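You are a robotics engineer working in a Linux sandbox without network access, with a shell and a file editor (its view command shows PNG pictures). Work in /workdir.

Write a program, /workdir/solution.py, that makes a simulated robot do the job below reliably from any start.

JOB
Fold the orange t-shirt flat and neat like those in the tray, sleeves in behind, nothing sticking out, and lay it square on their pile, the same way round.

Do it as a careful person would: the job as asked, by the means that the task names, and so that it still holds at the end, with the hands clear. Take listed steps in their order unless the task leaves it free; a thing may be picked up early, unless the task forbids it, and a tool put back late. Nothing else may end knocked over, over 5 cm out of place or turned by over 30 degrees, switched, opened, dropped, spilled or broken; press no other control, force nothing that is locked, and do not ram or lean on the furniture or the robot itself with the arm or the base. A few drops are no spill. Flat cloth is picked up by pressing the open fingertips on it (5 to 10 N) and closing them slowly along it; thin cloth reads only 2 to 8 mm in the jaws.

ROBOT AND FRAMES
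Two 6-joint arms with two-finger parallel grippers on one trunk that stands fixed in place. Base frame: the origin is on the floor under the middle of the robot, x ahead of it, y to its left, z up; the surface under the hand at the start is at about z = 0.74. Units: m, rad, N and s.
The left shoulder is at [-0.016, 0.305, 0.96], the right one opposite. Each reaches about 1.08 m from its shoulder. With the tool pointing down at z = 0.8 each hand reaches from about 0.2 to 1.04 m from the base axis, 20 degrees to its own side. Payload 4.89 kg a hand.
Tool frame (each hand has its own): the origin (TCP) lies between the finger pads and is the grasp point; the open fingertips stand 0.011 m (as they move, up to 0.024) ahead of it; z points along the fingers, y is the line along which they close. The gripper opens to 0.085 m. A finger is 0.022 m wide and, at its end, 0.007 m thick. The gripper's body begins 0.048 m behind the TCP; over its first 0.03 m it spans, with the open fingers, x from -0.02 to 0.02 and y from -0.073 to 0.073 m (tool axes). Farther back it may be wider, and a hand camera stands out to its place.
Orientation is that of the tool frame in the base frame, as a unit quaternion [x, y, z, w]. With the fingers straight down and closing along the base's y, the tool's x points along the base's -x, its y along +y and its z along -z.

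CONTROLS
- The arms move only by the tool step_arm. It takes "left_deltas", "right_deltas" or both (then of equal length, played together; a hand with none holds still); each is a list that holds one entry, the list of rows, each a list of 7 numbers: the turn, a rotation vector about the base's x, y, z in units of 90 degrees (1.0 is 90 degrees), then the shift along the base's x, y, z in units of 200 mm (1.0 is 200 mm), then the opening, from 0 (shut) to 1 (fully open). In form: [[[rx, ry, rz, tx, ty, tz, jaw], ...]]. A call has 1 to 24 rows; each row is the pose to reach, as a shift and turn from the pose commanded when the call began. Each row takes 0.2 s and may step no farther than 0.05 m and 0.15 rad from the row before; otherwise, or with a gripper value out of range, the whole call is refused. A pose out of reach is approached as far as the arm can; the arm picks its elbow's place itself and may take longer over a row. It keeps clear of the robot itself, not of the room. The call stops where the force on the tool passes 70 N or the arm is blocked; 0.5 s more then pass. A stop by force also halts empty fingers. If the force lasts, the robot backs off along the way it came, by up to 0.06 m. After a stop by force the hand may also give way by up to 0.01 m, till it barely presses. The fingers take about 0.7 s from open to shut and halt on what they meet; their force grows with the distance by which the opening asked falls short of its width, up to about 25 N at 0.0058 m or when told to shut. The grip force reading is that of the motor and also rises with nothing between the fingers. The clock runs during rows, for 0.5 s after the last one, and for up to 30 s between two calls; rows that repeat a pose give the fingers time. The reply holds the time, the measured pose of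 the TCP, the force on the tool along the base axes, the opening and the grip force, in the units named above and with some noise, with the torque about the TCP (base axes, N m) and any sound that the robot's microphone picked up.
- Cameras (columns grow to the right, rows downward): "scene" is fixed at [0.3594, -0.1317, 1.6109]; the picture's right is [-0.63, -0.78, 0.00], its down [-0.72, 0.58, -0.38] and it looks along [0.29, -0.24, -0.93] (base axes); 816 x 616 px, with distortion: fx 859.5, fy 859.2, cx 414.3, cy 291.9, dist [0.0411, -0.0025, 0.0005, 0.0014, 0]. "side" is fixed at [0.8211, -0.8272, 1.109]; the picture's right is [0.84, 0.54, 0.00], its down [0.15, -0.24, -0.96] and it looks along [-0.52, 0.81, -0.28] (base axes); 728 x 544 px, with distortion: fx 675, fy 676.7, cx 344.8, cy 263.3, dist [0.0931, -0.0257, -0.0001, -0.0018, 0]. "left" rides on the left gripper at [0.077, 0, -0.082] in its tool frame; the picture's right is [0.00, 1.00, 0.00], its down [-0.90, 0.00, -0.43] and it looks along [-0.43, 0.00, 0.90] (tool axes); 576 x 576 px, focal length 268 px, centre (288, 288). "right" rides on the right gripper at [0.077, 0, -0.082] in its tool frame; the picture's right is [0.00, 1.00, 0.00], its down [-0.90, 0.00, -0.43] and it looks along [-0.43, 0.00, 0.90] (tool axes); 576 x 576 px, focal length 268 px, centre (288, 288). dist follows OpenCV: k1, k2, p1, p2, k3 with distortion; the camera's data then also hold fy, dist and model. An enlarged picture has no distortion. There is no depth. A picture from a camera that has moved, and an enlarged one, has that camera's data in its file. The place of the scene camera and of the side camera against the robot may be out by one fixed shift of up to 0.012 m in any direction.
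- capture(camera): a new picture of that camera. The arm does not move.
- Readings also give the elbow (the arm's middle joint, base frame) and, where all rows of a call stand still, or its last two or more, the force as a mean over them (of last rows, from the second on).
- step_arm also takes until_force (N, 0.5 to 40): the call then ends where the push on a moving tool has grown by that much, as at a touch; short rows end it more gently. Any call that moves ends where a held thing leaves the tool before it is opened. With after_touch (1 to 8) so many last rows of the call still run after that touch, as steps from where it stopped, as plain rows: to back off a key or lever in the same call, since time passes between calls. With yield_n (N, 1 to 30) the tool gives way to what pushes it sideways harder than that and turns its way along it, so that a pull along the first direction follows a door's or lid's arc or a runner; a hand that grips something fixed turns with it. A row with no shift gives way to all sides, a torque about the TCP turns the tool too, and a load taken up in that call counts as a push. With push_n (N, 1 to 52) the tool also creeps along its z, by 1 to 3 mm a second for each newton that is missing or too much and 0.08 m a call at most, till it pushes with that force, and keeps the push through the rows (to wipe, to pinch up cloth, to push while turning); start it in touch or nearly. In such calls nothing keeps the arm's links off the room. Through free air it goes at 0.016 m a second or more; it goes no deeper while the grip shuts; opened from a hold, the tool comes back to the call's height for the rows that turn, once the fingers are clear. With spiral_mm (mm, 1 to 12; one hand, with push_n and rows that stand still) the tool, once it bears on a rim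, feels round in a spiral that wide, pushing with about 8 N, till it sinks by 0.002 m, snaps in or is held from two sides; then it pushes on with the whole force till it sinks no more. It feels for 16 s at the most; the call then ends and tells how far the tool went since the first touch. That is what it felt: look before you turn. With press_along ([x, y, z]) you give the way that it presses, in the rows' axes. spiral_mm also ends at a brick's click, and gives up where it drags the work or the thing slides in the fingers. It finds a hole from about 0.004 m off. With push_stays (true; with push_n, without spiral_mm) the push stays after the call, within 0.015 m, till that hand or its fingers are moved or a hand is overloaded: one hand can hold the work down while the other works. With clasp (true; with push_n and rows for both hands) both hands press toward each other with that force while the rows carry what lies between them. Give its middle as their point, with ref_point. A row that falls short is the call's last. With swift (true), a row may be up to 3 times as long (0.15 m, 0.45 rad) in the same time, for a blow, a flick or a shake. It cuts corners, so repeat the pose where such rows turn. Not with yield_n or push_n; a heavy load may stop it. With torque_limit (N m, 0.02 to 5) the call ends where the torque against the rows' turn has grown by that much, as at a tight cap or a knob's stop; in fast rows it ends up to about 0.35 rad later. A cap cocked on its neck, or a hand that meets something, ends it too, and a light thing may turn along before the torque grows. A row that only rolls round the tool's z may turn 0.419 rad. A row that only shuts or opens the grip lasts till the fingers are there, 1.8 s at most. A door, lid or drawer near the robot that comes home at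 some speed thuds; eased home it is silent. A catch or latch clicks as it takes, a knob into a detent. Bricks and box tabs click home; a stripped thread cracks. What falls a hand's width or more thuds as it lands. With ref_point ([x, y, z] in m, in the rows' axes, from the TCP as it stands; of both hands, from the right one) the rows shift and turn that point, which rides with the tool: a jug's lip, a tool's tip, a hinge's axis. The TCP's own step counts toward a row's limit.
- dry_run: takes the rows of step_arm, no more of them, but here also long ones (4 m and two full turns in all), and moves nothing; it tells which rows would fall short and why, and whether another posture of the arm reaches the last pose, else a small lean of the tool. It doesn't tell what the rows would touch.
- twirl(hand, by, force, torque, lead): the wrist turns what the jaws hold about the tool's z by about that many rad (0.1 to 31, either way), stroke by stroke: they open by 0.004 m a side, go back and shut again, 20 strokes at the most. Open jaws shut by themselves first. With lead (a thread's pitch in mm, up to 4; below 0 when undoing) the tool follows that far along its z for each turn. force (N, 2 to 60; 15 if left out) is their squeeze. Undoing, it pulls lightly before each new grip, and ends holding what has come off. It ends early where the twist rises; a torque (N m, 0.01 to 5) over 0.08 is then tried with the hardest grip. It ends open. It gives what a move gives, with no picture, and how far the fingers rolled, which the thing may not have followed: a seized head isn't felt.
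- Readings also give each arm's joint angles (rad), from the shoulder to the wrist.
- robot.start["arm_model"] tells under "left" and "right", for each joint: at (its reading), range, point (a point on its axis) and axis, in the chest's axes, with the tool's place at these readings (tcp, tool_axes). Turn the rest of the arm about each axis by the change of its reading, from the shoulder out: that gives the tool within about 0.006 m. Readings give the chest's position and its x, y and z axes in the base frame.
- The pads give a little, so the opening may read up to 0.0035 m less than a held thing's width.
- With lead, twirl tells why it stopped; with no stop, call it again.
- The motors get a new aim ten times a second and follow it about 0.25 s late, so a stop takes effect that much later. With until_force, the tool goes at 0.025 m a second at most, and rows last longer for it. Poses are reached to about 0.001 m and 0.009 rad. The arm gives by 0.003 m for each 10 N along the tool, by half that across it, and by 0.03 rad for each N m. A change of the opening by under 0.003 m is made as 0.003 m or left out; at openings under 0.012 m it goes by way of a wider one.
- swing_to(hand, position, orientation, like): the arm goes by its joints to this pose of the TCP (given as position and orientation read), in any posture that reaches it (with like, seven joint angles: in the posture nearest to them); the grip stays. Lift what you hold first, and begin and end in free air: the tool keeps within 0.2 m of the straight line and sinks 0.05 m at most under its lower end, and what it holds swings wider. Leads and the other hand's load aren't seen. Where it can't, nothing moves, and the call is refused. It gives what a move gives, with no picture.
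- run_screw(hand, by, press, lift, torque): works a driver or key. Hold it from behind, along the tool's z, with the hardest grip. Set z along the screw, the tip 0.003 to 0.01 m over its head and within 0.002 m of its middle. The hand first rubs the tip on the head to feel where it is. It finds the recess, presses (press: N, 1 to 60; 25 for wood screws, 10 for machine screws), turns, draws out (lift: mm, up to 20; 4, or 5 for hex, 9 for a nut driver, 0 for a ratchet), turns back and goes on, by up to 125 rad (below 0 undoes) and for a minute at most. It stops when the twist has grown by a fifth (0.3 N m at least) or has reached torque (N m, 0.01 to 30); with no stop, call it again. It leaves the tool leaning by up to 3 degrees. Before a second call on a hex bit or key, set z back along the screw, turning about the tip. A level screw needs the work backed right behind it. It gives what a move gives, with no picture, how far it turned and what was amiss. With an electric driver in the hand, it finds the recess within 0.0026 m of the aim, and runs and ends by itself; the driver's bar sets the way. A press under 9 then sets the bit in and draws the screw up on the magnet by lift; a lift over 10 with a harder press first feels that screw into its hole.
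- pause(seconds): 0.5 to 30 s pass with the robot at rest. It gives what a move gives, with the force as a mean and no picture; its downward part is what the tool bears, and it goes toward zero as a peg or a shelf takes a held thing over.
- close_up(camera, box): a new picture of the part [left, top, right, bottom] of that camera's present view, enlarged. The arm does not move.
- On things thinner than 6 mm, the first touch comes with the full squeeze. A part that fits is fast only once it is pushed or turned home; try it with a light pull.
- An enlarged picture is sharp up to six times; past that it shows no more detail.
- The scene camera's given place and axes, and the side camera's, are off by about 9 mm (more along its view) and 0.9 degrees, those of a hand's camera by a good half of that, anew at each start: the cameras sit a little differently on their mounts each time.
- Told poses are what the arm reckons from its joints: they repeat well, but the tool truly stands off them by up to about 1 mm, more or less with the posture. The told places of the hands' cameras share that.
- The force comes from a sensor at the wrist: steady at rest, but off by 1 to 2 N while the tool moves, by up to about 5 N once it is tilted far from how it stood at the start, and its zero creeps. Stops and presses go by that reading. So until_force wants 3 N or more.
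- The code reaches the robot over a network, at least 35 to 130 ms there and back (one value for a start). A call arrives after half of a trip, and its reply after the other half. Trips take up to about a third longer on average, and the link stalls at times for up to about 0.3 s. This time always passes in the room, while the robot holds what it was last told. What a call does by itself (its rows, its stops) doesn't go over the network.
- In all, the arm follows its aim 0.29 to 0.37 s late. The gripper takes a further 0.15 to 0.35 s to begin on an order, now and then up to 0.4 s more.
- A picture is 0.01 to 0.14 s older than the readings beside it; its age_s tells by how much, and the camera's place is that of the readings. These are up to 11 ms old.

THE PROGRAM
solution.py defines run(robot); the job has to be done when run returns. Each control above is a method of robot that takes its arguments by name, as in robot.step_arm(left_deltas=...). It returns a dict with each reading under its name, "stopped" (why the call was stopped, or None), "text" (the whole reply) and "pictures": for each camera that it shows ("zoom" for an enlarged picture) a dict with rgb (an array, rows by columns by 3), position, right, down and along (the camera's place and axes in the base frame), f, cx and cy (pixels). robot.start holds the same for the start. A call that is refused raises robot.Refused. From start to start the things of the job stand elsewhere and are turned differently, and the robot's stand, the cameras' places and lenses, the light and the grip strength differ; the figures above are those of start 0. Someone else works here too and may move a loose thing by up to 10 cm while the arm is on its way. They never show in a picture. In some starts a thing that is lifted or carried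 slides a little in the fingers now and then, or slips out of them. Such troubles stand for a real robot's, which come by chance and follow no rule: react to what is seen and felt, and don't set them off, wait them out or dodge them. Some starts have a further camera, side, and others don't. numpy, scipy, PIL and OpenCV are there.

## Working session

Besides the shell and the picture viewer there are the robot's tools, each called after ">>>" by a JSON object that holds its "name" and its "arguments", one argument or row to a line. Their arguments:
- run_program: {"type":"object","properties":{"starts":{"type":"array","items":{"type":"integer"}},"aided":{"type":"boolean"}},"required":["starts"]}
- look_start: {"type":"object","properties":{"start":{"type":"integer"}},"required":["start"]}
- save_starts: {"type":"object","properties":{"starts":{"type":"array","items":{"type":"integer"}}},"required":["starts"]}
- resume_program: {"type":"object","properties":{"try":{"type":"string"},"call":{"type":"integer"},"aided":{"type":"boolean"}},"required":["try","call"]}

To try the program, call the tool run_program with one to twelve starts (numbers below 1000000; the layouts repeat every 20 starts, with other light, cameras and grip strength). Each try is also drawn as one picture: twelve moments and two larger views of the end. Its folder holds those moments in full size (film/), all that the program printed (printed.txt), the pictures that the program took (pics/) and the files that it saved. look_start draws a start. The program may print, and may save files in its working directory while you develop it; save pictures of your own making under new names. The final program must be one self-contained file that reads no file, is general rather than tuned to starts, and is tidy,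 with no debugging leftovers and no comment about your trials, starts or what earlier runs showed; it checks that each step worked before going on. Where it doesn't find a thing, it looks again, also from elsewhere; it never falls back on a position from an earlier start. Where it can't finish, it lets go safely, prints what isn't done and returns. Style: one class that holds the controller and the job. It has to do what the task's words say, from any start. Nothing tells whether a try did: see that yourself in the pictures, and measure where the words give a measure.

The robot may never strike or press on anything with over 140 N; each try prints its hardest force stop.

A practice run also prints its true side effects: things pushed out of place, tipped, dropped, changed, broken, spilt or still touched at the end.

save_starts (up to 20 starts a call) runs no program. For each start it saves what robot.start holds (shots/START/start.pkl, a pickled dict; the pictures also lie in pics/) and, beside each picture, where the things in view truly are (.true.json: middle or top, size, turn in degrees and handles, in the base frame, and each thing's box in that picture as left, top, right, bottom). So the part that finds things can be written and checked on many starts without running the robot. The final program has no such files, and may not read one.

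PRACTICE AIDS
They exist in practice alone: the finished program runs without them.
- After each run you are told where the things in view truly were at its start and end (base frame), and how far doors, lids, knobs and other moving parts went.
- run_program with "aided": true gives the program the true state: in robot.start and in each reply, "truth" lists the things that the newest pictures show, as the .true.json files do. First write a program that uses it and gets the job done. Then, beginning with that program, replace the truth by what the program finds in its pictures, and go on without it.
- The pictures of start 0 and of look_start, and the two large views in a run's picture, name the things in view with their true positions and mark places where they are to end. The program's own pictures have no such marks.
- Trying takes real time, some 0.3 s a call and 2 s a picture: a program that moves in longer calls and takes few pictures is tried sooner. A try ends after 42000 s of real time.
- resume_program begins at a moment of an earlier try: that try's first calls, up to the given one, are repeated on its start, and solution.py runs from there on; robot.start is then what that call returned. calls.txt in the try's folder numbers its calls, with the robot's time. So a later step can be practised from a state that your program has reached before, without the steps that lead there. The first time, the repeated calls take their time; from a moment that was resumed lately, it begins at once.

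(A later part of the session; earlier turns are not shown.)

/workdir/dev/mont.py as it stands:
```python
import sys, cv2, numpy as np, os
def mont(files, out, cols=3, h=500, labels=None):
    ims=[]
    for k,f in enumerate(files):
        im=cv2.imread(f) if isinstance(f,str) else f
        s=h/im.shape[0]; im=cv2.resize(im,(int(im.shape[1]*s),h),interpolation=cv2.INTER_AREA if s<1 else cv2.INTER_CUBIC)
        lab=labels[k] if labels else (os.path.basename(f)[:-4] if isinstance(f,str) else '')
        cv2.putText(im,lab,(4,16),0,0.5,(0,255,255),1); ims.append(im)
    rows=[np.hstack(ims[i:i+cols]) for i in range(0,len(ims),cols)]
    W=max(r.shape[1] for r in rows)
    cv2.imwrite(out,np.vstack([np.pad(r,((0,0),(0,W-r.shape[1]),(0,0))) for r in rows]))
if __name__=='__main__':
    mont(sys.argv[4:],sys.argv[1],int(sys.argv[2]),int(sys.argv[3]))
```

```bash
cd /workdir; cat src/d_spread.py
```

```text
    # ------------------------------------------------------------------ laying the shirt out with both hands

    @staticmethod
    def hold(spots, span, drop):
        """How two spots hold the shirt, which is taut at about span and hangs down by drop."""
        frame = between(spots["right"]["xy"], spots["left"]["xy"])
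        return dict(spots=spots, frame=frame, span=span, drop=drop, splay=0.0, twist={hand: spots[hand]["yaw"] - frame[2] for hand in HANDS},
                    half=min(span, length_of(spots["left"]["xy"] - spots["right"]["xy"])) / 2)

    @staticmethod
    def leaving(end, hold, sense, h):
        """Stations that open the leaning hands and draw them off the held edge, so that it falls flat."""
        return [abreast(shifted(end, 0, sense * ahead), hold, h + rise, sense * 0.5, jaw=0.4, rows=rows, speed=speed)
                for ahead, rise, rows, speed in ((0.002, 0, 3, 0.2), (0.004, 0, 2, 0.2), (0.03, 0.04, 1, 0.15), (0.03, 0.145, 1, 0.24))]

    def lay_stations(self, hold, end, sense, half):
        """The stations of a lay that drags to the left (sense 1) or right of the hands' line: up to the hang, and down from it."""
        start, top, taut = shifted(end, 0, -sense * (hold["drop"] + 0.025)), hold["drop"] + 0.04, dict(hold, half=half)
        up = [hold["spots"], {hand: dict(spot, h=max(spot["h"], 0.08), jaw=0, speed=0.24) for hand, spot in hold["spots"].items()}]
        up += [abreast(hold["frame"] + share * (start - hold["frame"]), hold, rise * top, speed=0.35)
               for share, rise in ((0.1, 0.65), (0.35, 1), (0.7, 1), (1, 1))]
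        down = [abreast(start, taut, hold["drop"] + 0.005, speed=0.2),
                abreast((start + end) / 2, taut, hold["drop"] / 2 + 0.005, sense * 0.15, speed=0.24),
                abreast(shifted(end, 0, -sense * 0.045), taut, 0.036, sense * 0.4, speed=0.24),
                abreast(end, taut, 0.018, sense * 0.5, speed=0.12)]
        return up, down + self.leaving(end, taut, sense, 0.018)

    def plan_lay(self, hold, sense, cloth, grips, tray):
        """The most promising frames for the hands to end a lay in, and their costs.

        cloth is the outline that the shirt will have and grips are the pairs of points that may be pinched
        next, with a weight each; their points are given as (along the hands' line, behind it).
        """
        angles = np.radians(np.arange(-40, 221, 10))
        ends = grid(np.arange(0.24, 1.0, 0.02), np.arange(-0.6, 0.25, 0.02), angles)
        room = np.full(len(ends), 1.0)
        for hand, (behind, h) in itertools.product(HANDS, ((0, 0.02), (hold["drop"] + 0.025, hold["drop"] + 0.04))):
            room = np.minimum(room, self.spare(hand, placed(ends, (-INWARD[hand] * hold["span"] / 2, -sense * behind)), h))
        ends, room = ends[room > 0], room[room > 0]
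        ground = placed(ends[:, None], np.multiply(cloth, (1, -sense)))
        free = np.minimum(sampled(self.room, ground), np.minimum(self.tray_gap(ground, tray), self.tray_gap(ground, self.tray)))
        cost = 12 * lack(free, 0.025).max(1) + 40 * lack(free, 0).max(1) + 15 * lack(sampled(self.edge, ground), 0.01).mean(1)
        cost += 20 * lack(sampled(self.edge, placed(ends[:, None], [(-hold["span"] / 2, 0), (hold["span"] / 2, 0)])), 0.04).max(1)
        for pair, weight in grips:
            points = placed(ends[:, None], np.multiply(pair, (1, -sense)))
            far = np.maximum(0, self.reach("left", points, 0.0)[1].min(1) + 0.1) + np.maximum(0, self.reach("right", points, 0.0)[1].max(1))
            near = lack(self.spare("right", points, 0.0).max(1), 0.03)
            tight = lack(sampled(self.room, points), 0.07) + lack(sampled(self.edge, points), 0.03)
            cost += weight * (far + 10 * near + 10 * tight.max(1))
        hands = placed(ends[:, None], [(side * hold["span"] / 2, sense * 0.05) for side in (1, -1)])
        order = np.argsort(cost + 10 * lack(room, 0.03) + 10 * lack(sampled(self.room, hands), 0.08).max(1))
        chosen = np.concatenate([order[ends[order, 2] == angle][[0, 1, 2, 4, 7, 11, 16]] for angle in angles if np.sum(ends[:, 2] == angle) > 16] + [order[:1]])
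        chosen = chosen[cost[chosen] < 3]
        if not len(chosen):
            return ends[chosen], cost[chosen]
        room = self.rehearse(sum(self.lay_stations(hold, ends[chosen], sense, hold["span"] / 2), []), self.tray)[0]
        cost = cost[chosen] + 20 * lack(room, 0.03) + 0.03 * abs(ends[chosen, 2] - hold["frame"][2])
        return ends[chosen][room > 0], cost[room > 0]

    def lay(self, hold, end, sense, view=None, least=0.001):
        """Pinch the shirt with the hands that do not hold it yet, hang it, pull it taut, and draw it down onto the table."""
        turns = self.rehearse(sum(self.lay_stations(hold, end, sense, hold["span"] / 2), []), self.tray)[1]
        up = self.turned(self.lay_stations(hold, end, sense, hold["half"])[0], turns)
        self.pinch({hand: spot for hand, spot in up[0].items() if spot["jaw"] > 0}, view, least)
        self.move(up[1:])
        self.check_hold(HANDS)
        start = between(self.at["right"]["xy"], self.at["left"]["xy"])
        self.move([{hand: dict(xy=placed(start, (-INWARD[hand] * (hold["span"] / 2 + 0.045), 0)), speed=0.1) for hand in HANDS}], until_force=3)
        self.check_hold(HANDS)
        half = length_of(self.at["left"]["xy"] - self.at["right"]["xy"]) / 2 - 0.004
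        self.hanging(2 * half)
        self.move(self.turned(self.lay_stations(hold, end, sense, half)[1], turns))
        self.ends = placed(end, [(half, 0), (-half, 0)])
        self.park()

    def hanging(self, span):
        pass

    # ------------------------------------------------------------------ spreading

    def lane(self):
        """The left and the right end of a free stretch of table that both arms reach."""
        lanes = grid(np.arange(0.3, 0.9, 0.02), np.arange(-0.5, 0.15, 0.02), np.radians(np.arange(70, 171, 10)))
        ground, ends = placed(lanes[:, None], grid(np.linspace(-0.28, 0.28, 7), (-0.11, 0.11))), placed(lanes[:, None], [(0.23, 0), (-0.23, 0)])
        free = np.min([sampled(self.edge, ground), sampled(self.room, ground), self.tray_gap(ground, self.tray)], axis=0)
        cost = lack(free, 0.04).max(1) + 0.01 * abs(lanes[:, 2] - QUARTER)
        for hand in HANDS:
            cost += 3 * lack(self.spare(hand, ends, 0.58), 0.06).max(1)
        return ends[cost.argmin()]

    def draw_out(self, hand, start, end, low):
        """Hang the shirt from one hand and draw it down along the table."""
        self.go(hand, dict(h=max(self.at[hand]["h"], 0.15), speed=0.4), dict(xy=start, h=0.58, lean=(0, 0), speed=0.5), dict(rows=2),
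                dict(xy=end, h=low, speed=0.36))

    def tip_grip(self, hand, points, score):
        """The spot that pinches the best tip of cloth that a hand can get at."""
        free = np.min([sampled(self.edge, points) + 0.02, sampled(self.room, points) - 0.03, self.tray_gap(points, self.tray),
                       self.spare(hand, points, 0.0) - 0.02], axis=0)
        xy, way, _ = self.tip(points, points[np.argmax(score - 5 * lack(free, 0.03))])
        return self.grip(hand, xy, way + QUARTER)

    def take_tip(self, hand, spot, start, end, view=None):
        stations = self.prepared([{hand: spot}, {hand: dict(spot, xy=start, h=0.58)}, {hand: dict(spot, xy=end, h=0.1)}], self.tray)
        self.pinch(stations[0], view)

    def open_up(self, view):
        """Hang the shirt by a tip, twice over, to bring out two far corners; then lay it out by those."""
        (left_end, right_end), points = self.lane(), view["points"]
        tries = self.history.count("tips")
        self.history.append("tips")
        away = points - points.mean(0)
        spot = self.tip_grip("right", points, length_of(away) + 0.3 * min(tries, 1) * away @ heading(2.4 * tries))
        self.take_tip("right", spot, left_end, right_end, view)
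        self.draw_out("right", left_end, right_end, 0.05)
        self.release(["right"])
        points = self.look(disc((left_end + right_end) / 2, 0.1), 0.5)["points"]
        self.park("right")
        self.take_tip("left", self.tip_grip("left", points, length_of(points - right_end)), right_end, left_end)
        self.draw_out("left", right_end, left_end, 0.11)
        self.check_hold(["left"])
        points = points_of(self.cloth_in(self.flatten(self.photo(right_end, 0.4))))
        if len(points) < 500:
            raise RuntimeError("the trailing tip was not seen")
        spots = dict(left=dict(self.at["left"]), right=self.tip_grip("right", points, length_of(points - left_end)))
        cloth = [(side * along, behind) for along, behind in ((0.25, 0), (0.23, 0.12), (0.12, 0.24), (0.03, 0.32)) for side in (1, -1)]
        self.lay_best([(0.0, "ends", self.hold(spots, 0.52, 0.35), sense, cloth, [([(side * 0.23, 0), (0, 0.28)], 0.5) for side in (1, -1)])
                       for sense in (1, -1)])

    def lay_best(self, options, view=None):
        """Carry out the cheapest of some lays, each given as (cost, name, hold, sense, cloth, grips)."""
        best = (np.inf,)
        for cost, name, hold, sense, cloth, grips in sorted(options, key=lambda option: option[0]):
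            if cost < best[0] - 0.1:
                ends, costs = self.plan_lay(hold, sense, cloth, grips, self.tray)
                if len(ends) and cost + costs.min() < best[0]:
                    best = (cost + costs.min(), name, hold, ends[costs.argmin()], sense)
        if len(best) == 1:
            raise RuntimeError("there is no room to lay the shirt out")
        self.chose(*best)
        self.history.append(best[1])
        self.lay(*best[2:], view)

    def chose(self, *best):
        pass

    def shared(self, first, second):
        """The ways in which the hands can share two grips (xy, closing, place on the pattern): cost, spots, the pattern's frame of the hold."""
        for left, right in ((first, second), (second, first)):
            spots = dict(left=self.grip("left", *left[:2]), right=self.grip("right", *right[:2]))
            room = self.rehearse([spots, {hand: dict(spot, h=TRANSIT) for hand, spot in spots.items()}], self.tray)[0]
            if room > 0 and min(sampled(self.edge, spot["xy"]) for spot in spots.values()) > 0.015:
                yield 15 * lack(room, 0.025), spots, between(right[2], left[2])

    def corner_lays(self, view):
        """The lays by two of the shirt's open corners; those that leave it face up cost less."""
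        corners, options = self.corners(view), []
        emblem = self.print_in(view, view["cloth"]) & disc(placed(view["frame"], (EMBLEM, 0)), 0.06)
        face_up, face_known = area(emblem) > 0.001, view["score"] > 50 or area(emblem) > 0.001
        for (first, second, same, cost), side in itertools.product(HOLDS, (1, -1)):
            pair, name = [(first, side), (second, side * same)], first + " and " + second
            if side == same == -1 or not all(key in corners for key in pair):
                continue
            cost += 0.6 * (self.history[-1] == name) + 0.3 * self.history[-4:].count(name)
            for key in pair:
                xy, _, doubt = corners[key]
                cost += 3 * doubt + 0.4 * (key[0] != "cuff" and any(length_of(xy - end) < 0.07 for end in self.ends))
            grips = [(*corners[key][:2], np.multiply(GRIPS[key[0]], (1, key[1]))) for key in pair]
            for strain, spots, line in self.shared(*grips):
                reaches = within(line, mirrored(BODY + SLEEVE[2:3]))[:, 1]
                drop, bulk = abs(reaches).max(), np.sign(reaches[abs(reaches).argmax()])
                hold = self.hold(spots, length_of(grips[0][2] - grips[1][2]) + 0.1 * (first == second == "cuff"), drop)

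                def hung(points):
                    along, across = within(line, points).T
                    return np.column_stack([along, abs(across) - 0.015])

                cloth = hung(mirrored(BODY + SLEEVE[2:3] * (first != second)))
                for sense in (1, -1):
                    ends_up = face_up == (sense != bulk)
                    weights = dict(waist=1.0 if ends_up or not face_known else 0.2, hem=0.4, shoulder=0.3)
                    options.append((cost + strain + 0.8 * (face_known and not ends_up), name, hold, sense, cloth,
                                    [(hung(mirrored([GRIPS[part]])), weight) for part, weight in weights.items()]))
        return options

    def apex_lays(self, view):
        """The lays by the tip that trailed and by one of the ends that the shirt was last held by."""
        points, options = view["points"], []
        behind = abs(within(between(*self.ends[::-1]), points)[:, 1])
        tips = [self.tip(points, points[np.argmax(score)]) for score in (behind, *(-length_of(points - 2 * end + points.mean(0)) for end in self.ends))]
        grips = [(xy, way + QUARTER, xy) for xy, way, _ in tips]
        cloth = grid((-0.2, 0, 0.2), (0, 0.15, 0.3, 0.42))
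        for grip, (_, _, blunt) in zip(grips[1:], tips[1:]):
            for strain, spots, _ in self.shared(grips[0], grip):
                options += [(2 + 3 * blunt + strain, "apex", self.hold(spots, 0.38, 0.46), sense, cloth,
                             [([(side * 0.16, 0), (side * 0.16, 0.3)], 0.5) for side in (1, -1)]) for sense in (1, -1)]
        return options

    def spread(self, view):
        """Lay the shirt out once more, in the way that promises most."""
        recent = self.history[-5:]
        options = self.corner_lays(view) if view["score"] > 35 and ("tips" in recent or view["score"] > 60 or "waist" in recent[-1:]) else []
        if recent[-1:] == ["ends"]:
            options += self.apex_lays(view)
        count = len(self.history)
        try:
            self.lay_best(options, view)
        except RuntimeError:
            if len(self.history) > count:
                raise
            self.open_up(view)
```

```bash
cd /workdir; cat src/e_fold.py src/z_dev.py
```

```text
    # ------------------------------------------------------------------ folding in half

    @staticmethod
    def extent(local, axis, at):
        """From where to where the cloth reaches along one axis of a frame, at a place on the other."""
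        band = local[abs(local[:, 1 - axis] - at) < 0.004, axis]
        return np.array([band.min(), band.max()]) if len(band) else np.zeros(2)

    def waist_grips(self, view):
        """The two grips for folding the shirt in half, or None unless it lies face up and is flat there."""
        frame = self.print_frame(view, view["cloth"])
        if frame is None:
            return None
        skew = wrap(view["frame"][2] - frame[2])
        frame = shifted(shifted(frame, EMBLEM, 0, 0.6 * skew * (abs(skew) < 0.1)), -EMBLEM)
        local = within(frame, view["points"])
        sides = np.array([self.extent(local, 1, u) * (-1, 1) for u in (0.1, 0.13, 0.16, 0.19, 0.22)])
        ends = np.array([self.extent(local, 0, v) for v in (-0.11, 0, 0.11)])
        if sides.min() < 0.152 or sides[:3].max() > 0.2 or ends[:, 0].max() > 0.055 or ends[:, 1].min() < 0.385:
            return None
        u, v = GRIPS["waist"]
        return [(placed(frame, (u, side * min(v + 0.005, edge - 0.024))), frame[2], np.array([u, side * v]))
                for side, edge in zip((-1, 1), sides[2:].min(0))]

    def halve(self, view, grips):
        """Hang the shirt by its waist and lay it down, hem underneath, where it can be lifted onto the pile; False if it cannot be."""
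        berth, best = self.plan_berth(), (np.inf,)
        for strain, spots, line in self.shared(*grips):
            if any(abs(np.cos(spot["yaw"] - grips[0][1])) > 0.35 for spot in spots.values()):
                continue
            hold, sense = self.hold(spots, 2 * GRIPS["waist"][1], 0.24), int(np.sign(np.sin(line[2])))
            cloth = [(side * across, behind) for across, behind in ((0.06, -0.02), (0.172, -0.02), (0.2, 0.04), (0.205, 0.13), (0.17, 0.22), (0.06, 0.225))
                     for side in (1, -1)]
            ends, costs = self.plan_lay(hold, sense, cloth, [([(sense * SIDE_FOLD, 0), (sense * SIDE_FOLD, 0.175)], 1.0)], berth)
            if len(ends):
                room = self.rehearse(self.side_stations(shifted(ends, 0, sense * 0.02, -sense * QUARTER), 0.194, 0.24, berth), None)[0]
                costs = np.where(room > -0.005, strain + costs + 30 * lack(room, 0.025), np.inf)
                best = min(best, (costs.min(), "waist", hold, ends[costs.argmin()], sense), key=lambda plan: plan[0])
        if len(best) == 1:
            return False
        self.chose(*best)
        self.history.append("waist")
        self.lay(*best[2:], view, 0.0025)
        return True

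    def halved(self, view):
        """For a shirt that lies neatly in half: the frame at its fold, how far its shoulder is from that, and its length.  Else None."""
        frame = self.print_frame(view, view["cloth"])
        if frame is None:
            return None
        local, across = within(frame, view["points"]), np.arange(-0.12, 0.13, 0.02)
        fold = np.array([self.extent(local, 0, v)[0] for v in across])
        slope, middle = np.polyfit(across, fold, 1)
        half = shifted(shifted(frame, EMBLEM + 0.04, 0, -slope), middle - EMBLEM - 0.04)
        local = within(half, view["points"])
        length = max(self.extent(local, 0, v)[1] for v in across[1:-1])
        crooked = abs(slope) > 0.1 or np.std(fold - slope * across) > 0.005 or abs(middle - GRIPS["waist"][0]) > 0.022
        if crooked or not 0.222 < length < 0.268 or min(self.extent(local, 1, 0.03) * (-1, 1)) < 0.145:
            return None
        return half, 0.426 - middle, length

    # ------------------------------------------------------------------ the tray

    def plan_berth(self, cloth=None):
        """Where to slide the tray so that both hands can work over the pile: clear of some cloth, or no farther than need be."""
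        home = self.tray if self.tray_home is None else self.tray_home
        distance, turn, slant = grid(np.arange(0, 0.6, 0.015), (-0.36, -0.24, -0.12, 0, 0.12), (-0.08, 0, 0.08)).T
        trays = joined(home[:2] + distance[:, None] * heading(home[2] + QUARTER + turn / 2 + slant), home[2] + turn)
        corners = placed(trays[:, None], rectangle(self.tray_size))
        sides = placed(trays[:, None], [(0, side * (self.tray_size[1] / 2 + 0.04)) for side in (1, -1)])
        free = np.min([sampled(self.room, corners).min(1) - 0.02, sampled(self.room, sides).min(1) - 0.06, distance - 0.8 * abs(turn),
                       sampled(self.edge, trays[:, :2]) - min(0.13, sampled(self.edge, home[:2]) - 0.02),
                       self.spare("right", sides, 0.0).min(1) + 0.02], axis=0)
        trays, corners = trays[free >= 0], corners[free >= 0]
        if not len(trays):
            raise RuntimeError("the tray has no room to slide")
        room = self.rehearse(self.side_stations(None, 0.194, 0.24, trays), None)[0]
        cost = corners[:, :, 1].max(1) + 12 * lack(room, 0.018)
        if cloth is not None:
            cost += 8 * lack(room, 0.03) + 20 * lack(self.tray_gap(cloth[::20], trays[:, None]).min(1), 0.012)
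        return trays[cost.argmin()]

    def slide_tray(self, goal):
        """Push the tray with two fingertips until it stands at a goal."""
        for _ in range(4):
            self.find_tray()
            miss, turn = goal[:2] - self.tray[:2], wrap(goal[2] - self.tray[2])
            side = int(np.round(wrap(bearing(miss) - self.tray[2] - turn / 2) / QUARTER))
            if length_of(miss) < (0.012 if side % 2 else 0.025):
                break
            turn = np.clip(turn, *np.array([-1, 1]) * length_of(miss) / 0.7)
            way, behind = self.tray[2] + side * QUARTER, self.tray_size[side % 2] / 2 + 0.011
            course = way + turn / 2 + np.clip(wrap(bearing(miss) - way - turn / 2), -0.15, 0.15)

            def pushing(share, back, h, speed):
                xy = self.tray[:2] + share * (miss @ heading(course)) * heading(course - (1 - share) * turn / 2)
                yaw = way + share * turn
                return {"right": dict(xy=xy - (behind + back) * heading(yaw), h=h, yaw=yaw, jaw=1.0, lean=np.zeros(2), speed=speed)}

            stations = [pushing(0, 0.025, TRANSIT, 0.5), pushing(0, 0.025, 0.1, 0.24), pushing(0, 0.025, -0.008, 0.1), pushing(0, -0.005, -0.008, 0.06)]
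            stations += [pushing(share, 0, -0.008, 0.1) for share in (0.25, 0.5, 0.75, 1)] + [pushing(1, 0.015, -0.008, 0.1), pushing(1, 0.015, TRANSIT, 0.24)]
            room, turns = self.rehearse(stations, None)
            if room < -0.025:
                break
            stations = self.turned(stations, turns)
            self.travel("right", *(station["right"] for station in stations[:2]))
            if self.move(stations[2:3], until_force=6) and self.at["right"]["h"] > -0.002:
                continue
            self.move(stations[3:])
            self.tray = joined(self.tray[:2] + (miss @ heading(course)) * heading(course), self.tray[2] + turn)
        if length_of(goal[:2] - self.tray[:2]) > 0.04:
            raise RuntimeError("the tray could not be slid into place")

    def return_tray(self):
        if self.tray_home is not None:
            self.slide_tray(self.tray_home)
            self.tray_home = None

    # ------------------------------------------------------------------ onto the pile

    def side_stations(self, half, shoulder, length, tray):
        """The stations that take a halved shirt by the line of its left side's fold and lay it on the pile.

        The left flap turns under as it is lifted.  The right one lands first, and the rest is brought back
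        over it.  Without half, the frame at the shirt's fold, only the stations over the pile are given.
        """
        def line(frame, across):
            return between(placed(frame, (shoulder, across)), placed(frame, (0.02, across)))

        hold, top = dict(half=shoulder / 2 - 0.007, splay=0.12, twist=dict.fromkeys(HANDS, 0.0)), self.pile_top
        goal = shifted(shifted(tray, *self.pile), -length / 2)
        over, end = line(goal, SIDE_FOLD - 0.004), line(goal, SIDE_FOLD - 0.018)
        stations = [abreast(over, hold, top + 0.39, speed=0.3), abreast(over, hold, top + 0.385, speed=0.2, rows=3)]
        stations += [abreast(line(goal, across), hold, top + h, -lean, speed=speed) for across, h, lean, speed in (
            (-SIDE_FOLD - 0.008, 0.197, 0, 0.2), (0.03 - SIDE_FOLD, 0.165, 0, 0.15), (0, 0.1, 0.2, 0.15),
            (SIDE_FOLD - 0.045, 0.045, 0.4, 0.15), (SIDE_FOLD - 0.018, 0.022, 0.5, 0.12))] + self.leaving(end, hold, -1, top + 0.022)
        if half is None:
            return stations
        pinch = abreast(line(half, SIDE_FOLD), dict(hold, half=hold["half"] - 0.003), 0.003, jaw=0.5)
        return [{hand: self.levelled(hand, spot) for hand, spot in pinch.items()}, abreast(line(half, SIDE_FOLD - 0.01), hold, 0.08, speed=0.2),
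                abreast(line(half, 0), hold, top + 0.39, speed=0.3), abreast((line(half, 0) + over) / 2, hold, top + 0.39, speed=0.3)] + stations

    def stack(self, view):
        """Slide the tray in, and fold the halved shirt's sides under while laying it on the pile."""
        self.find_pile()
        berth = self.plan_berth(view["points"])
        if self.tray_home is None:
            self.tray_home = self.tray
        self.slide_tray(berth)
        self.find_pile()
        view = self.look(view["cloth"], 0.42, 0.006)
        shape = self.halved(view)
        if shape is None:
            raise RuntimeError("the halved shirt has been disturbed")
        half, shoulder, length = shape
        tries = self.history[-3:].count("side")
        self.history.append("side")
        stations = self.prepared(self.side_stations(half, shoulder - 0.015 * tries, length, self.tray), None)
        self.pinch(stations[0], view, 0.005 - 0.001 * tries)
        self.move(stations[1:5])
        self.check_hold(HANDS)
        self.hanging(0.0)
        self.move(stations[5:])
        self.park()

    def neat_on_pile(self):
        return True

    # ------------------------------------------------------------------ the job

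    def get_ready(self, cloth):
        """Feel the table's height, true up the camera, and measure the pile."""
        spots = points_of((self.edge > 0.08) & (self.room > 0.1) & (depth_in(cloth | self.tray_mask(0.0)) < -0.12))
        if not len(spots):
            raise RuntimeError("no bare table was found")
        self.feel_table(spots[np.argmin(lack(self.spare("right", spots, 0.0), 0.2) + 0.1 * length_of(spots - self.middle))])
        self.calibrate()
        self.find_pile()
        self.edge = None

    def let_go(self):
        """Leave the hands empty, with the shirt on the table."""
        shut = [hand for hand in HANDS if self.at[hand]["jaw"] < 0.1]
        carrying = [hand for hand in shut if self.reading[hand + "_width"] > 0.001 and self.at[hand]["h"] > 0.06][-1:]
        if len(shut) > len(carrying):
            self.release([hand for hand in shut if hand not in carrying])
        for hand in carrying:
            self.park("left" if hand == "right" else "right")
            self.draw_out(hand, *self.lane()[::int(INWARD[hand])], 0.06)
            self.release([hand])
        self.park()

    def advance(self):
        """Do the step that the shirt's state calls for; True when the job is done."""
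        cloth = self.survey()
        if self.pile is None:
            self.get_ready(cloth)
            cloth = self.survey()
        view = self.look(cloth)
        self.fit_shirt(view)
        if self.halved(view) and self.history[-3:] != ["side"] * 3:
            self.stack(view)
            done = self.neat_on_pile()
            self.return_tray()
            return done
        if self.tray_home is not None:
            self.return_tray()
            return False
        grips = self.waist_grips(view)
        if not (grips and self.history[-2:] != ["waist"] * 2 and self.halve(view, grips)):
            self.spread(view)
        return False

    def run(self):
        for _ in range(30):
            try:
                self.let_go()
                if self.advance():
                    return
            except RuntimeError as trouble:
                self.troubled(trouble)

    def troubled(self, trouble):
        print("Trying again:", trouble)


import os, time, json, pickle, traceback
LIMIT = 6500
class Tap:
    def __init__(self, robot, dev): self.r, self.d, self.start, self.Refused = robot, dev, robot.start, robot.Refused
    def __getattr__(self, name):
        def call(**kw):
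            d = self.d
            try: r = getattr(self.r, name)(**kw)
            except self.r.Refused as e:
                d.log("REFUSED", name, e); raise
            d.calls += 1
            if name in ("capture", "close_up"):
                d.truth = {t["name"]: t for t in r.get("truth", [])[::-1]}
                d.pic = d.npic = d.npic + 1
                k, p = next(iter(r["pictures"].items()))
                if d.save: cv2.imwrite("p%03d.jpg" % d.npic, p["rgb"][..., ::-1], [1, 95])
                d.meta.append(dict(n=d.npic, call=d.calls, cam=k, stage=d.stage, truth=d.truth, mount=d.mount, table=d.table, tray=d.tray, jaw=d.at["right"]["jaw"], **{a: b for a, b in p.items() if a != "rgb"}))
            else:
                dt = r["time"] - d.now; d.now = r["time"]
                n = len(next(v for k, v in kw.items() if "deltas" in k)[0]) if name == "step_arm" else 0
                short = " SHORT:" + r["text"][:200].replace("\n", " ") if "short" in r.get("text", "") else ""
                d.log("  #%d %s rows %d dt %.1f %s" % (d.calls, ",".join(k[:7] for k in kw), n, dt, (r["stopped"] or "")[:110] + short),
                      *["| %s %s w%.4f F%s" % (h[0], np.round(r[h + "_position"], 3).tolist(), r[h + "_width"], np.round(r[h + "_wrist_force"], 1).tolist()) for h in HANDS if h + "_deltas" in kw])
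            return r
        return call

class Dev(ShirtFolder):
    save = True
    def __init__(self, robot):
        self.t0 = time.time(); self.now = 0; self.calls = self.npic = 0; self.meta = []; self.stage = "start"; self.truth = {}
        self.number = int(os.getcwd().split("start")[-1].split("_")[0]); self.file = open("log.txt", "w")
        super().__init__(Tap(robot, self))
    def log(self, *a):
        print("[%6.1f %5.0f]" % (self.now, time.time() - self.t0), *a, file=self.file, flush=True)
    def tee(self):
        t = self.truth.get("orange t-shirt")
        return t and "corners %s neck %s open %s top %s" % (t["own_corners"], t["neck"], t["lies_open"], t["top_z"])
    def dump(self):
        with open("meta.pkl", "wb") as f: pickle.dump(dict(meta=self.meta, tint=self.tint), f)
    def mark(self, tag, **more):
        self.meta[-1].update(more, tag=tag); self.log("PIC", self.npic, tag, self.tee()); self.dump()
    def extra(self, tag="extra"):
        if "side" in self.robot.start["pictures"]: self.robot.capture(camera="side"); self.mark(tag)
    def confirm(self, view, xy):
        try: super().confirm(view, xy)
        finally: self.mark("hover", xy=xy)
    def hanging(self, span):
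        self.log("span %.3f" % span); self.extra("hang")
    def chose(self, cost, name, hold, end, sense):
        self.stage = name.replace(" and ", "+")
        self.log("CHOSE %s cost %.2f from %.0f end %s line %.0f drag %.0f" % (name, cost, np.degrees(hold["frame"][2]), np.round(end[:2], 3), np.degrees(end[2]), np.degrees(end[2] + sense * QUARTER)))
    def fit_shirt(self, view):
        super().fit_shirt(view); self.mark("judge", judge=(view["frame"], view["score"]), centre=view["points"].mean(0))
        self.log("JUDGE", np.round(view["frame"], 3), "score %.0f" % view["score"], {"%s%+d" % k: round(float(v[2]), 2) for k, v in self.corners(view).items()},
                 "print", self.print_frame(view, view["cloth"]) is not None, "waist", self.waist_grips(view) is not None, "halved", self.halved(view))
    def advance(self):
        if self.save:
            state = {k: v for k, v in vars(self).items() if k in ("table", "at", "middle", "mount", "tint", "tray", "tray_size", "tray_home", "pile", "pile_size", "pile_top", "history", "ends", "shoulder")}
            state["top"] = None if self.edge is None else np.packbits(self.edge > 0)
            with open("state%d.pkl" % self.calls, "wb") as f: pickle.dump(state, f)
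        self.log("ADVANCE after call", self.calls)
        if time.time() - self.t0 > LIMIT and self.history[-1:] != ["waist"]: raise SystemError("out of time")
        return super().advance()
    def troubled(self, trouble):
        self.log("TROUBLE", trouble); print("trouble:", str(trouble)[:100])
    def calibrate(self):
        super().calibrate(); self.log("CAL", np.round(np.degrees(self.mount[:3]), 2), np.round(self.mount[3:] * 1000, 1), "table %.4f top %.4f" % (self.table, self.pile_top))
    def find_pile(self):
        out = super().find_pile(); self.mark("pile", frame=out, box=(-0.2, 0.2, -0.2, 0.2), level=self.pile_top); t = self.truth.get("folded club shirt"); u = self.truth.get("shirt tray")
        self.log("PILE", np.round(out[:2], 3), "%.1f" % np.degrees(out[2]), np.round(self.pile_size, 3), t and (t["centre"], t["yaw"]), "tray", np.round(self.tray, 3), np.round(self.tray_size, 3), u and (u["centre"], u["yaw"])); return out
    def slide_tray(self, goal):
        self.log("SLIDE", np.round(self.tray, 3), "to", np.round(goal, 3)); super().slide_tray(goal); self.log("SLID", np.round(self.tray, 3))
    def open_up(self, view):
        self.stage = "tips"; self.log("OPEN"); super().open_up(view)
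    def stack(self, view):
        self.stage = "stack"; self.log("STACK"); super().stack(view)
    def neat_on_pile(self):
        pile = shifted(self.tray, *self.pile)
        for height, yaw in ((0.32, 0.0), (0.16, -1.57)):
            self.photo(pile[:2], height, yaw); self.mark("final", frame=pile, box=(-0.2, 0.2, -0.2, 0.2), level=self.pile_top + 0.015)
        self.extra("final")
        out = super().neat_on_pile(); self.log("NEAT", out, self.truth.get("orange t-shirt")); return out

def run(robot):
    d = Dev(robot)
    try: d.run()
    except Exception as e:
        d.log(traceback.format_exc()); print("CRASH", repr(e)[:150])
    print(" ".join(h.replace(" and ", "+") for h in d.history)); d.dump()
```

```bash
cd /workdir; cat dev/sim.py; cat dev/fake.py | head -120; cat dev/plan.py; cat dev/off.py
```

```text
"""Kinematic stand-in with a drawn table and a scripted shirt; exercises code paths, planners and row limits."""
import pickle, json, glob, numpy as np, sys, importlib.util, os, cv2, time
from scipy.spatial.transform import Rotation as Rot
spec = importlib.util.spec_from_file_location('s', '/workdir/solution.py'); S = importlib.util.module_from_spec(spec); spec.loader.exec_module(S)
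def layout(k):
    T = {}
    for f in glob.glob(f'/workdir/shots/{k}/pics/*.true.json'):
        for t in json.load(open(f))['things']: T.setdefault(t['name'], t)
    for f in glob.glob(f'/workdir/runs/006_start{k}/0*.pkl'):
        for t in pickle.load(open(f, 'rb')).get('truth', []): T.setdefault(t['name'], t)
    c = np.array(T['orange t-shirt']['centre']); N = np.round((c[:2] - [0.045, 0.005]) / 0.05) * 0.05 + [0.045, 0.005]
    g = lambda n, d: np.array([*T[n]['centre'][:2], np.radians(T[n]['yaw'] + 90)]) if n in T else np.array([*(N + d), 0.1])
    return N, g('wash tub', (0.29, 0.31)), g('shirt tray', (-0.02, -0.38))
def rect(a, b): return [(a / 2, b / 2), (a / 2, -b / 2), (-a / 2, -b / 2), (-a / 2, b / 2)]
def disc(c, r): return np.array(c) + r * S.heading(np.arange(0, 6.28, 0.3))
OR = (215, 120, 55)
class Fake:
    class Refused(Exception): pass
    def __init__(self, k):
        self.start = pickle.load(open(f'/workdir/shots/{k}/start.pkl', 'rb')); self.s = dict(self.start)
        self.N, self.tub, self.tray = layout(k); self.shirt = [(disc(self.N, 0.1), OR)]; self.worst = {}
    def draw(self):
        im = np.zeros((*S.MAP_SIZE[::-1], 3), np.uint8); im[:] = (150, 135, 125); N = self.N
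        im[S.drawn(N + np.array([(-.22, .51), (.565, .51), (.565, -.675), (-.22, -.675)]))] = (135, 145, 130)
        im[S.drawn(S.placed(self.tub, rect(.3, .23)))] = (80, 120, 170); im[S.drawn(S.placed(self.tray, rect(.32, .27)))] = (200, 160, 100)
        for poly, col in self.shirt: im[S.drawn(poly)] = col
        top = np.zeros_like(im); top[S.drawn(S.placed(self.tray, rect(.244, .215)))] = OR
        top[S.drawn(S.placed(self.tray, disc((0, 0), .037)), S.placed(self.tray, np.array(rect(.016, .11)) - (.08, 0)))] = (240, 235, 230)
        return im, top
    def step_arm(self, left_deltas=None, right_deltas=None, swift=False, **kw):
        k = 3 if swift else 1; self.s['stopped'] = None
        for h, d in (('left', left_deltas), ('right', right_deltas)):
            if d is None: continue
            json.dumps(d); rows = np.array(d[0]); assert 1 <= len(rows) <= 24 and 0 <= rows[:, 6].min() and rows[:, 6].max() <= 1
            p = np.vstack([[0, 0, 0], rows[:, 3:6] * 0.2]); R = Rot.from_rotvec(np.vstack([[0, 0, 0], rows[:, :3] * np.pi / 2]))
            assert np.linalg.norm(np.diff(p, axis=0), axis=1).max() <= 0.05 * k, ('step', h, np.linalg.norm(np.diff(p, axis=0), axis=1))
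            assert (R[1:] * R[:-1].inv()).magnitude().max() <= 0.15 * k, ('turn', h, (R[1:] * R[:-1].inv()).magnitude())
            pos = np.array(self.s[h + '_position']) + p[-1]
            if 'until_force' in kw and pos[2] < 0.764: pos[2] = 0.764; self.s['stopped'] = 'touch'
            elif 'until_force' in kw: pos = pos - 0.6 * p[-1]; self.s['stopped'] = 'touch'
            for q, r in zip(np.array(self.s[h + '_position']) + p[1:], R[1:] * Rot.from_quat(self.s[h + '_orientation'])):
                b = np.array([0.06, 0.42 if h == 'left' else -0.42, 0.96]); w = q - 0.242 * r.apply([0, 0, 1]); D = np.linalg.norm((w - b)[:2])
                pan = np.arctan2(*(w - b)[1::-1]) - S.INWARD[h] * np.arcsin(min(1, .134 / D)); et = np.array([-np.sin(pan), np.cos(pan), 0])
                l = np.cross(et, r.apply([0, 0, 1])); l /= np.linalg.norm(l); span = np.linalg.norm(w + .1 * l - S.INWARD[h] * .134 * et - b)
                q6 = abs(np.arctan2(np.cross(l, r.apply([1, 0, 0])) @ r.apply([0, 0, 1]), l @ r.apply([1, 0, 0])))
                for key, v in (('far', span - .815), ('near', .13 - span), ('inner', .15 - D), ('q6', q6 - 3.0)):
                    if v > 0 and v > self.worst.get((key, h, self.dev.stage), 0): self.worst[key, h, self.dev.stage] = round(float(v), 3)
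            self.s[h + '_position'] = list(pos); self.s[h + '_orientation'] = list((R[-1] * Rot.from_quat(self.s[h + '_orientation'])).as_quat())
            self.s[h + '_width'] = max(rows[-1, 6] * 0.085, 0.003); n = len(rows)
        gap = self.dev.clearance(self.dev.at)
        if gap < 0.02: self.worst['gap', self.dev.calls + 1] = round(float(gap), 3)
        self.s['time'] += 0.2 * n + 0.8
        d = self.dev
        if d.stage == 'by_tips' and 'push_n' not in kw:
            for h in S.HANDS:
                if h + '_deltas' in dict(left_deltas=left_deltas, right_deltas=right_deltas) and (left_deltas if h == 'left' else right_deltas) and d.at[h]['jaw'] == 0 and abs(d.at[h]['h'] - .1) < 1e-6:
                    self.shirt = [(d.at[h]['xy'] + np.array([(0, 0), (.07, .3), (0, .43), (-.07, .25)]) * (1, S.INWARD[h]), OR)]
        return dict(self.s)
    def capture(self, camera):
        if camera not in S.HANDS: return dict(pictures={camera: self.start['pictures'][camera]})
        R = Rot.from_quat(self.s[camera + '_orientation']); e = np.array(self.s[camera + '_position']) + R.apply([0.077, 0, -0.082])
        p = dict(position=e, right=R.apply([0, 1, 0]), down=R.apply([-.903, 0, -.4295]), along=R.apply([-.4295, 0, .903]), f=267.6, cx=288., cy=288.)
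        out = None
        for im, z in zip(self.draw(), (0.742, 0.786)):
            H = np.array([[p['f'], 0, 287.5], [0, p['f'], 287.5], [0, 0, 1]]) @ np.array([p['right'], p['down'], p['along']]) @ [[0, -S.CELL, S.FAR - e[0]], [-S.CELL, 0, S.LEFT - e[1]], [0, 0, z - e[2]]]
            w = cv2.warpPerspective(im, H, (576, 576)); out = w if out is None else np.where(w[..., :1] > 100, w, out)
        return dict(pictures={camera: dict(p, rgb=out)})
    def pause(self, seconds): return dict(self.s)
def tee(frame, up):
    out = [(S.placed(frame, S.mirrored(S.BODY)), OR)] + [(S.placed(frame, np.multiply(S.SLEEVE, (1, s))), OR) for s in (1, -1)]
    return out + ([(S.placed(frame, disc((.35, 0), .037)), (240, 235, 230))] if up else [])
def script(fake, rng):
    D = S.Dev; D.save = False
    class T(D):
        def lay(self, outward, plan, drop, span=None, speed=0.3, **k):
            before = {h: self.at[h]['xy'] for h in S.HANDS}
            out = D.lay(self, outward, plan, drop, span, speed, **k); _, end, drag = plan[:3]; f = np.array([*end, drag])
            if self.stage == 'by_tips': fake.shirt = [(S.placed(f, [(0, .25), (0, -.25), (-.08, -.2), (-.24, 0), (-.1, .2)]), OR)]
            else:
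                if self.stage == 'by_corner': kind, fake.up = rng.choice(['hem', 'hem', 'side', 'edis']), rng.random() < .5
                else:
                    kind = 'hem' if S.within(fake.frame, before['left'])[0] < .2 else 'sh'
                    leading = fake.frame[2] + (np.pi if kind == 'hem' else 0); same = 0 if np.sin(S.bearing(before['left'] - before['right']) - leading) > 0 else np.pi
                    fake.up = fake.up != (np.cos(drag - same) < 0)
                fake.frame = {'hem': np.array([*S.placed(f, (.02, 0)), drag + np.pi]), 'sh': np.array([*S.placed(f, (-.415, 0)), drag]),
                              'side': np.array([*S.placed(f, (-.16, .2)), drag - np.pi / 2]), 'edis': np.array([*S.placed(f, (-.16, -.2)), drag + np.pi / 2])}[kind]
                fake.shirt = tee(fake.frame, fake.up); fake.story.append('%s%s%.0f(%.2f)' % (kind, '^' if fake.up else '_', np.degrees(S.wrap(drag)), plan[0]))
            return out
        def show(self, xy, tag):
            if tag == 'half': fake.shirt = [(S.placed(fake.frame, np.array(rect(.24, .21)) + (.12, 0)), OR), (S.placed(fake.frame, disc((.12, 0), .037)), (240, 235, 230))]
            return D.show(self, xy, tag)
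        def __init__(self, robot): fake.dev = self; D.__init__(self, robot)
    return T
if __name__ == '__main__':
    D0 = S.Dev
    for k in map(int, sys.argv[1:]):
        os.makedirs(f'/tmp/f_start{k}', exist_ok=True); os.chdir(f'/tmp/f_start{k}'); t = time.time()
        f = Fake(k % 20); f.story = []; S.Dev = D0; S.Dev = script(f, np.random.default_rng(k)); S.run(f)
        tr = [l.split('TROUBLE')[1].strip() for l in open('log.txt') if 'TROUBLE' in l]
        print(k, 't %.0f cpu %.0f' % (f.s['time'], time.time() - t), f.dev.stage, *f.story, f.worst, tr, flush=True)
"""Kinematic stand-in that checks row limits; pictures are replayed from a saved start."""
import pickle, numpy as np, sys, importlib.util, os
from scipy.spatial.transform import Rotation as Rot
class Fake:
    class Refused(Exception): pass
    def __init__(self, k):
        import json
        self.start = pickle.load(open(f'/workdir/shots/{k}/start.pkl', 'rb')); self.s = dict(self.start)
        self.start['truth'] = self.s['truth'] = json.load(open(f'/workdir/shots/{k}/pics/000_scene.true.json'))['things']
    def step_arm(self, left_deltas=None, right_deltas=None, swift=False, **kw):
        k = 3 if swift else 1
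        for h, d in (('left', left_deltas), ('right', right_deltas)):
            if d is None: continue
            rows = np.array(d[0]); assert 1 <= len(rows) <= 24
            p = np.vstack([[0, 0, 0], rows[:, 3:6] * 0.2]); R = Rot.from_rotvec(np.vstack([[0, 0, 0], rows[:, :3] * np.pi / 2]))
            assert np.linalg.norm(np.diff(p, axis=0), axis=1).max() <= 0.05 * k, ('step', h, np.linalg.norm(np.diff(p, axis=0), axis=1))
            assert (R[1:] * R[:-1].inv()).magnitude().max() <= 0.15 * k, ('turn', h, (R[1:] * R[:-1].inv()).magnitude())
            self.s[h + '_position'] = list(np.array(self.s[h + '_position']) + p[-1]); self.s[h + '_orientation'] = list((R[-1] * Rot.from_quat(self.s[h + '_orientation'])).as_quat())
            self.s[h + '_width'] = max(rows[-1, 6] * 0.085, 0.003); n = len(rows)
        self.s['time'] += 0.2 * n + 0.8
        return dict(self.s)
    def capture(self, camera): return dict(self.s)
    def close_up(self, camera, box): return dict(self.s, pictures={'zoom': self.s['pictures'][camera]})
    def pause(self, seconds): return dict(self.s)
if __name__ == '__main__':
    k = int(sys.argv[1]); os.makedirs(f'/tmp/f_start{k}', exist_ok=True); os.chdir(f'/tmp/f_start{k}')
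    spec = importlib.util.spec_from_file_location('s', '/workdir/solution.py'); m = importlib.util.module_from_spec(spec); spec.loader.exec_module(m)
    m.run(Fake(k))
"""feasibility of the planners on all layouts"""
import sys, time; from off import *
globals().update({k: v for k, v in vars(S).items() if not k.startswith('__')})
def blank(k):
    r = R(); r.start = pickle.load(open('/workdir/shots/%d/start.pkl' % k, 'rb')); f = S.ShirtFolder(r); furnish(f, k)
    f.tray_size = np.array([0.32, 0.27]); f.pile = np.zeros(3); f.pile_top = 0.046; return f
if __name__ == '__main__':
    for k in range(20):
        f = blank(k); t = time.time(); b = f.plan_berth(); room = f.rehearse(f.side_stations(None, 0.194, 0.24, b), None)[0]
        print(k, 'tray', np.round(f.tray[:2], 2), '%.0f' % np.degrees(f.tray[2]), '-> berth', np.round(b[:2], 2), '%.0f room %.3f' % (np.degrees(b[2]), room), 'lane', np.round(f.lane(), 2).tolist(), '%.1fs' % (time.time() - t))
"""offline access to a run's pictures through the solution's vision code"""
import sys, pickle, cv2, numpy as np, importlib.util
sys.path.insert(0,'/workdir/dev')
from mont import mont
def load_solution(path='/workdir/solution.py'):
    spec = importlib.util.spec_from_file_location('sol', path); m = importlib.util.module_from_spec(spec); spec.loader.exec_module(m); return m
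import os
S = load_solution(os.environ.get('SOL', '/workdir/solution.py'))
class R: pass
def folder(run):
    d = '/workdir/runs/' + run
    pk = pickle.load(open(d + '/meta.pkl', 'rb'))
    k = int(run.split('start')[-1].split('_')[0]) % 20
    r = R(); r.start = pickle.load(open('/workdir/shots/%d/start.pkl' % k, 'rb'))
    f = S.ShirtFolder(r); f.meta = {m['n']: m for m in pk['meta']}; f.dir = d; f.tint = pk['tint']
    last = pk['meta'][-1]; f.mount, f.table = last['mount'], last['table']
    def pic(n):
        m = dict(f.meta[n]); m['rgb'] = cv2.imread('%s/p%03d.jpg' % (d, n))[..., ::-1].copy(); m['hand'] = m['cam']; return m
    f.pic = pic
    return f
def feed(f, numbers):
    it = iter(numbers); f.photo = lambda *a, **k: f.pic(next(it))
def rgb_map(f, pic, h=0.003, cell=None):
    eye, axes = f.camera(pic, f.mount * (pic['hand'] == 'right'))
    lens = [[pic['f'], 0, pic['cx'] - 0.5], [0, pic['f'], pic['cy'] - 0.5], [0, 0, 1]]
    warp = lens @ axes.T @ [[0, -S.CELL, S.FAR - eye[0]], [-S.CELL, 0, S.LEFT - eye[1]], [0, 0, f.table + h - eye[2]]]
    return cv2.warpPerspective(pic['rgb'][..., ::-1].copy(), warp, S.MAP_SIZE, flags=cv2.INTER_CUBIC | cv2.WARP_INVERSE_MAP)
def outline(im, mask, colour):
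    cs, _ = cv2.findContours(mask.astype(np.uint8), cv2.RETR_LIST, cv2.CHAIN_APPROX_NONE); cv2.drawContours(im, cs, -1, colour, 1)
def in_frame(f, pic, frame, res=0.001, box=(-0.06, 0.54, -0.33, 0.33), h=0.003):
    """picture warped into a shirt frame: collar up"""
    eye, axes = f.camera(pic, f.mount * (pic['hand'] == 'right'))
    U, V = np.meshgrid(np.arange(box[1], box[0], -res), np.arange(box[3], box[2], -res), indexing='ij')
    P = np.dstack([S.placed(frame, np.dstack([U, V])), np.full_like(U, f.table + h)])
    d = (P - eye) @ axes
    uv = (d[..., :2] / d[..., 2:] * pic['f'] + [pic['cx'] - 0.5, pic['cy'] - 0.5]).astype(np.float32)
    im = cv2.remap(pic['rgb'][..., ::-1].copy(), uv[..., 0], uv[..., 1], cv2.INTER_CUBIC)
    to = lambda p: np.round(np.stack([(box[3] - np.asarray(p)[..., 1]) / res, (box[1] - np.asarray(p)[..., 0]) / res], -1)).astype(np.int32)
    return im, to
def maps(k):
    m=pickle.load(open('/workdir/dev/maps.pkl','rb'))[k]
    return {n:np.unpackbits(v)[:S.MAP_SIZE[0]*S.MAP_SIZE[1]].reshape(S.MAP_SIZE[::-1])>0 for n,v in m.items()}

def furnish(f, k):
    m = maps(k); f.edge = S.depth_in(m['top']); f.tray, f.tray_size = f.box(m['tray'], 0.0); f.tray_size = f.tray_size - 0.016
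    f.room = -S.depth_in(S.hulls([p for p in S.patches(m['things']) if cv2.contourArea(p) * S.CELL ** 2 > 0.01])) - 0.01
```

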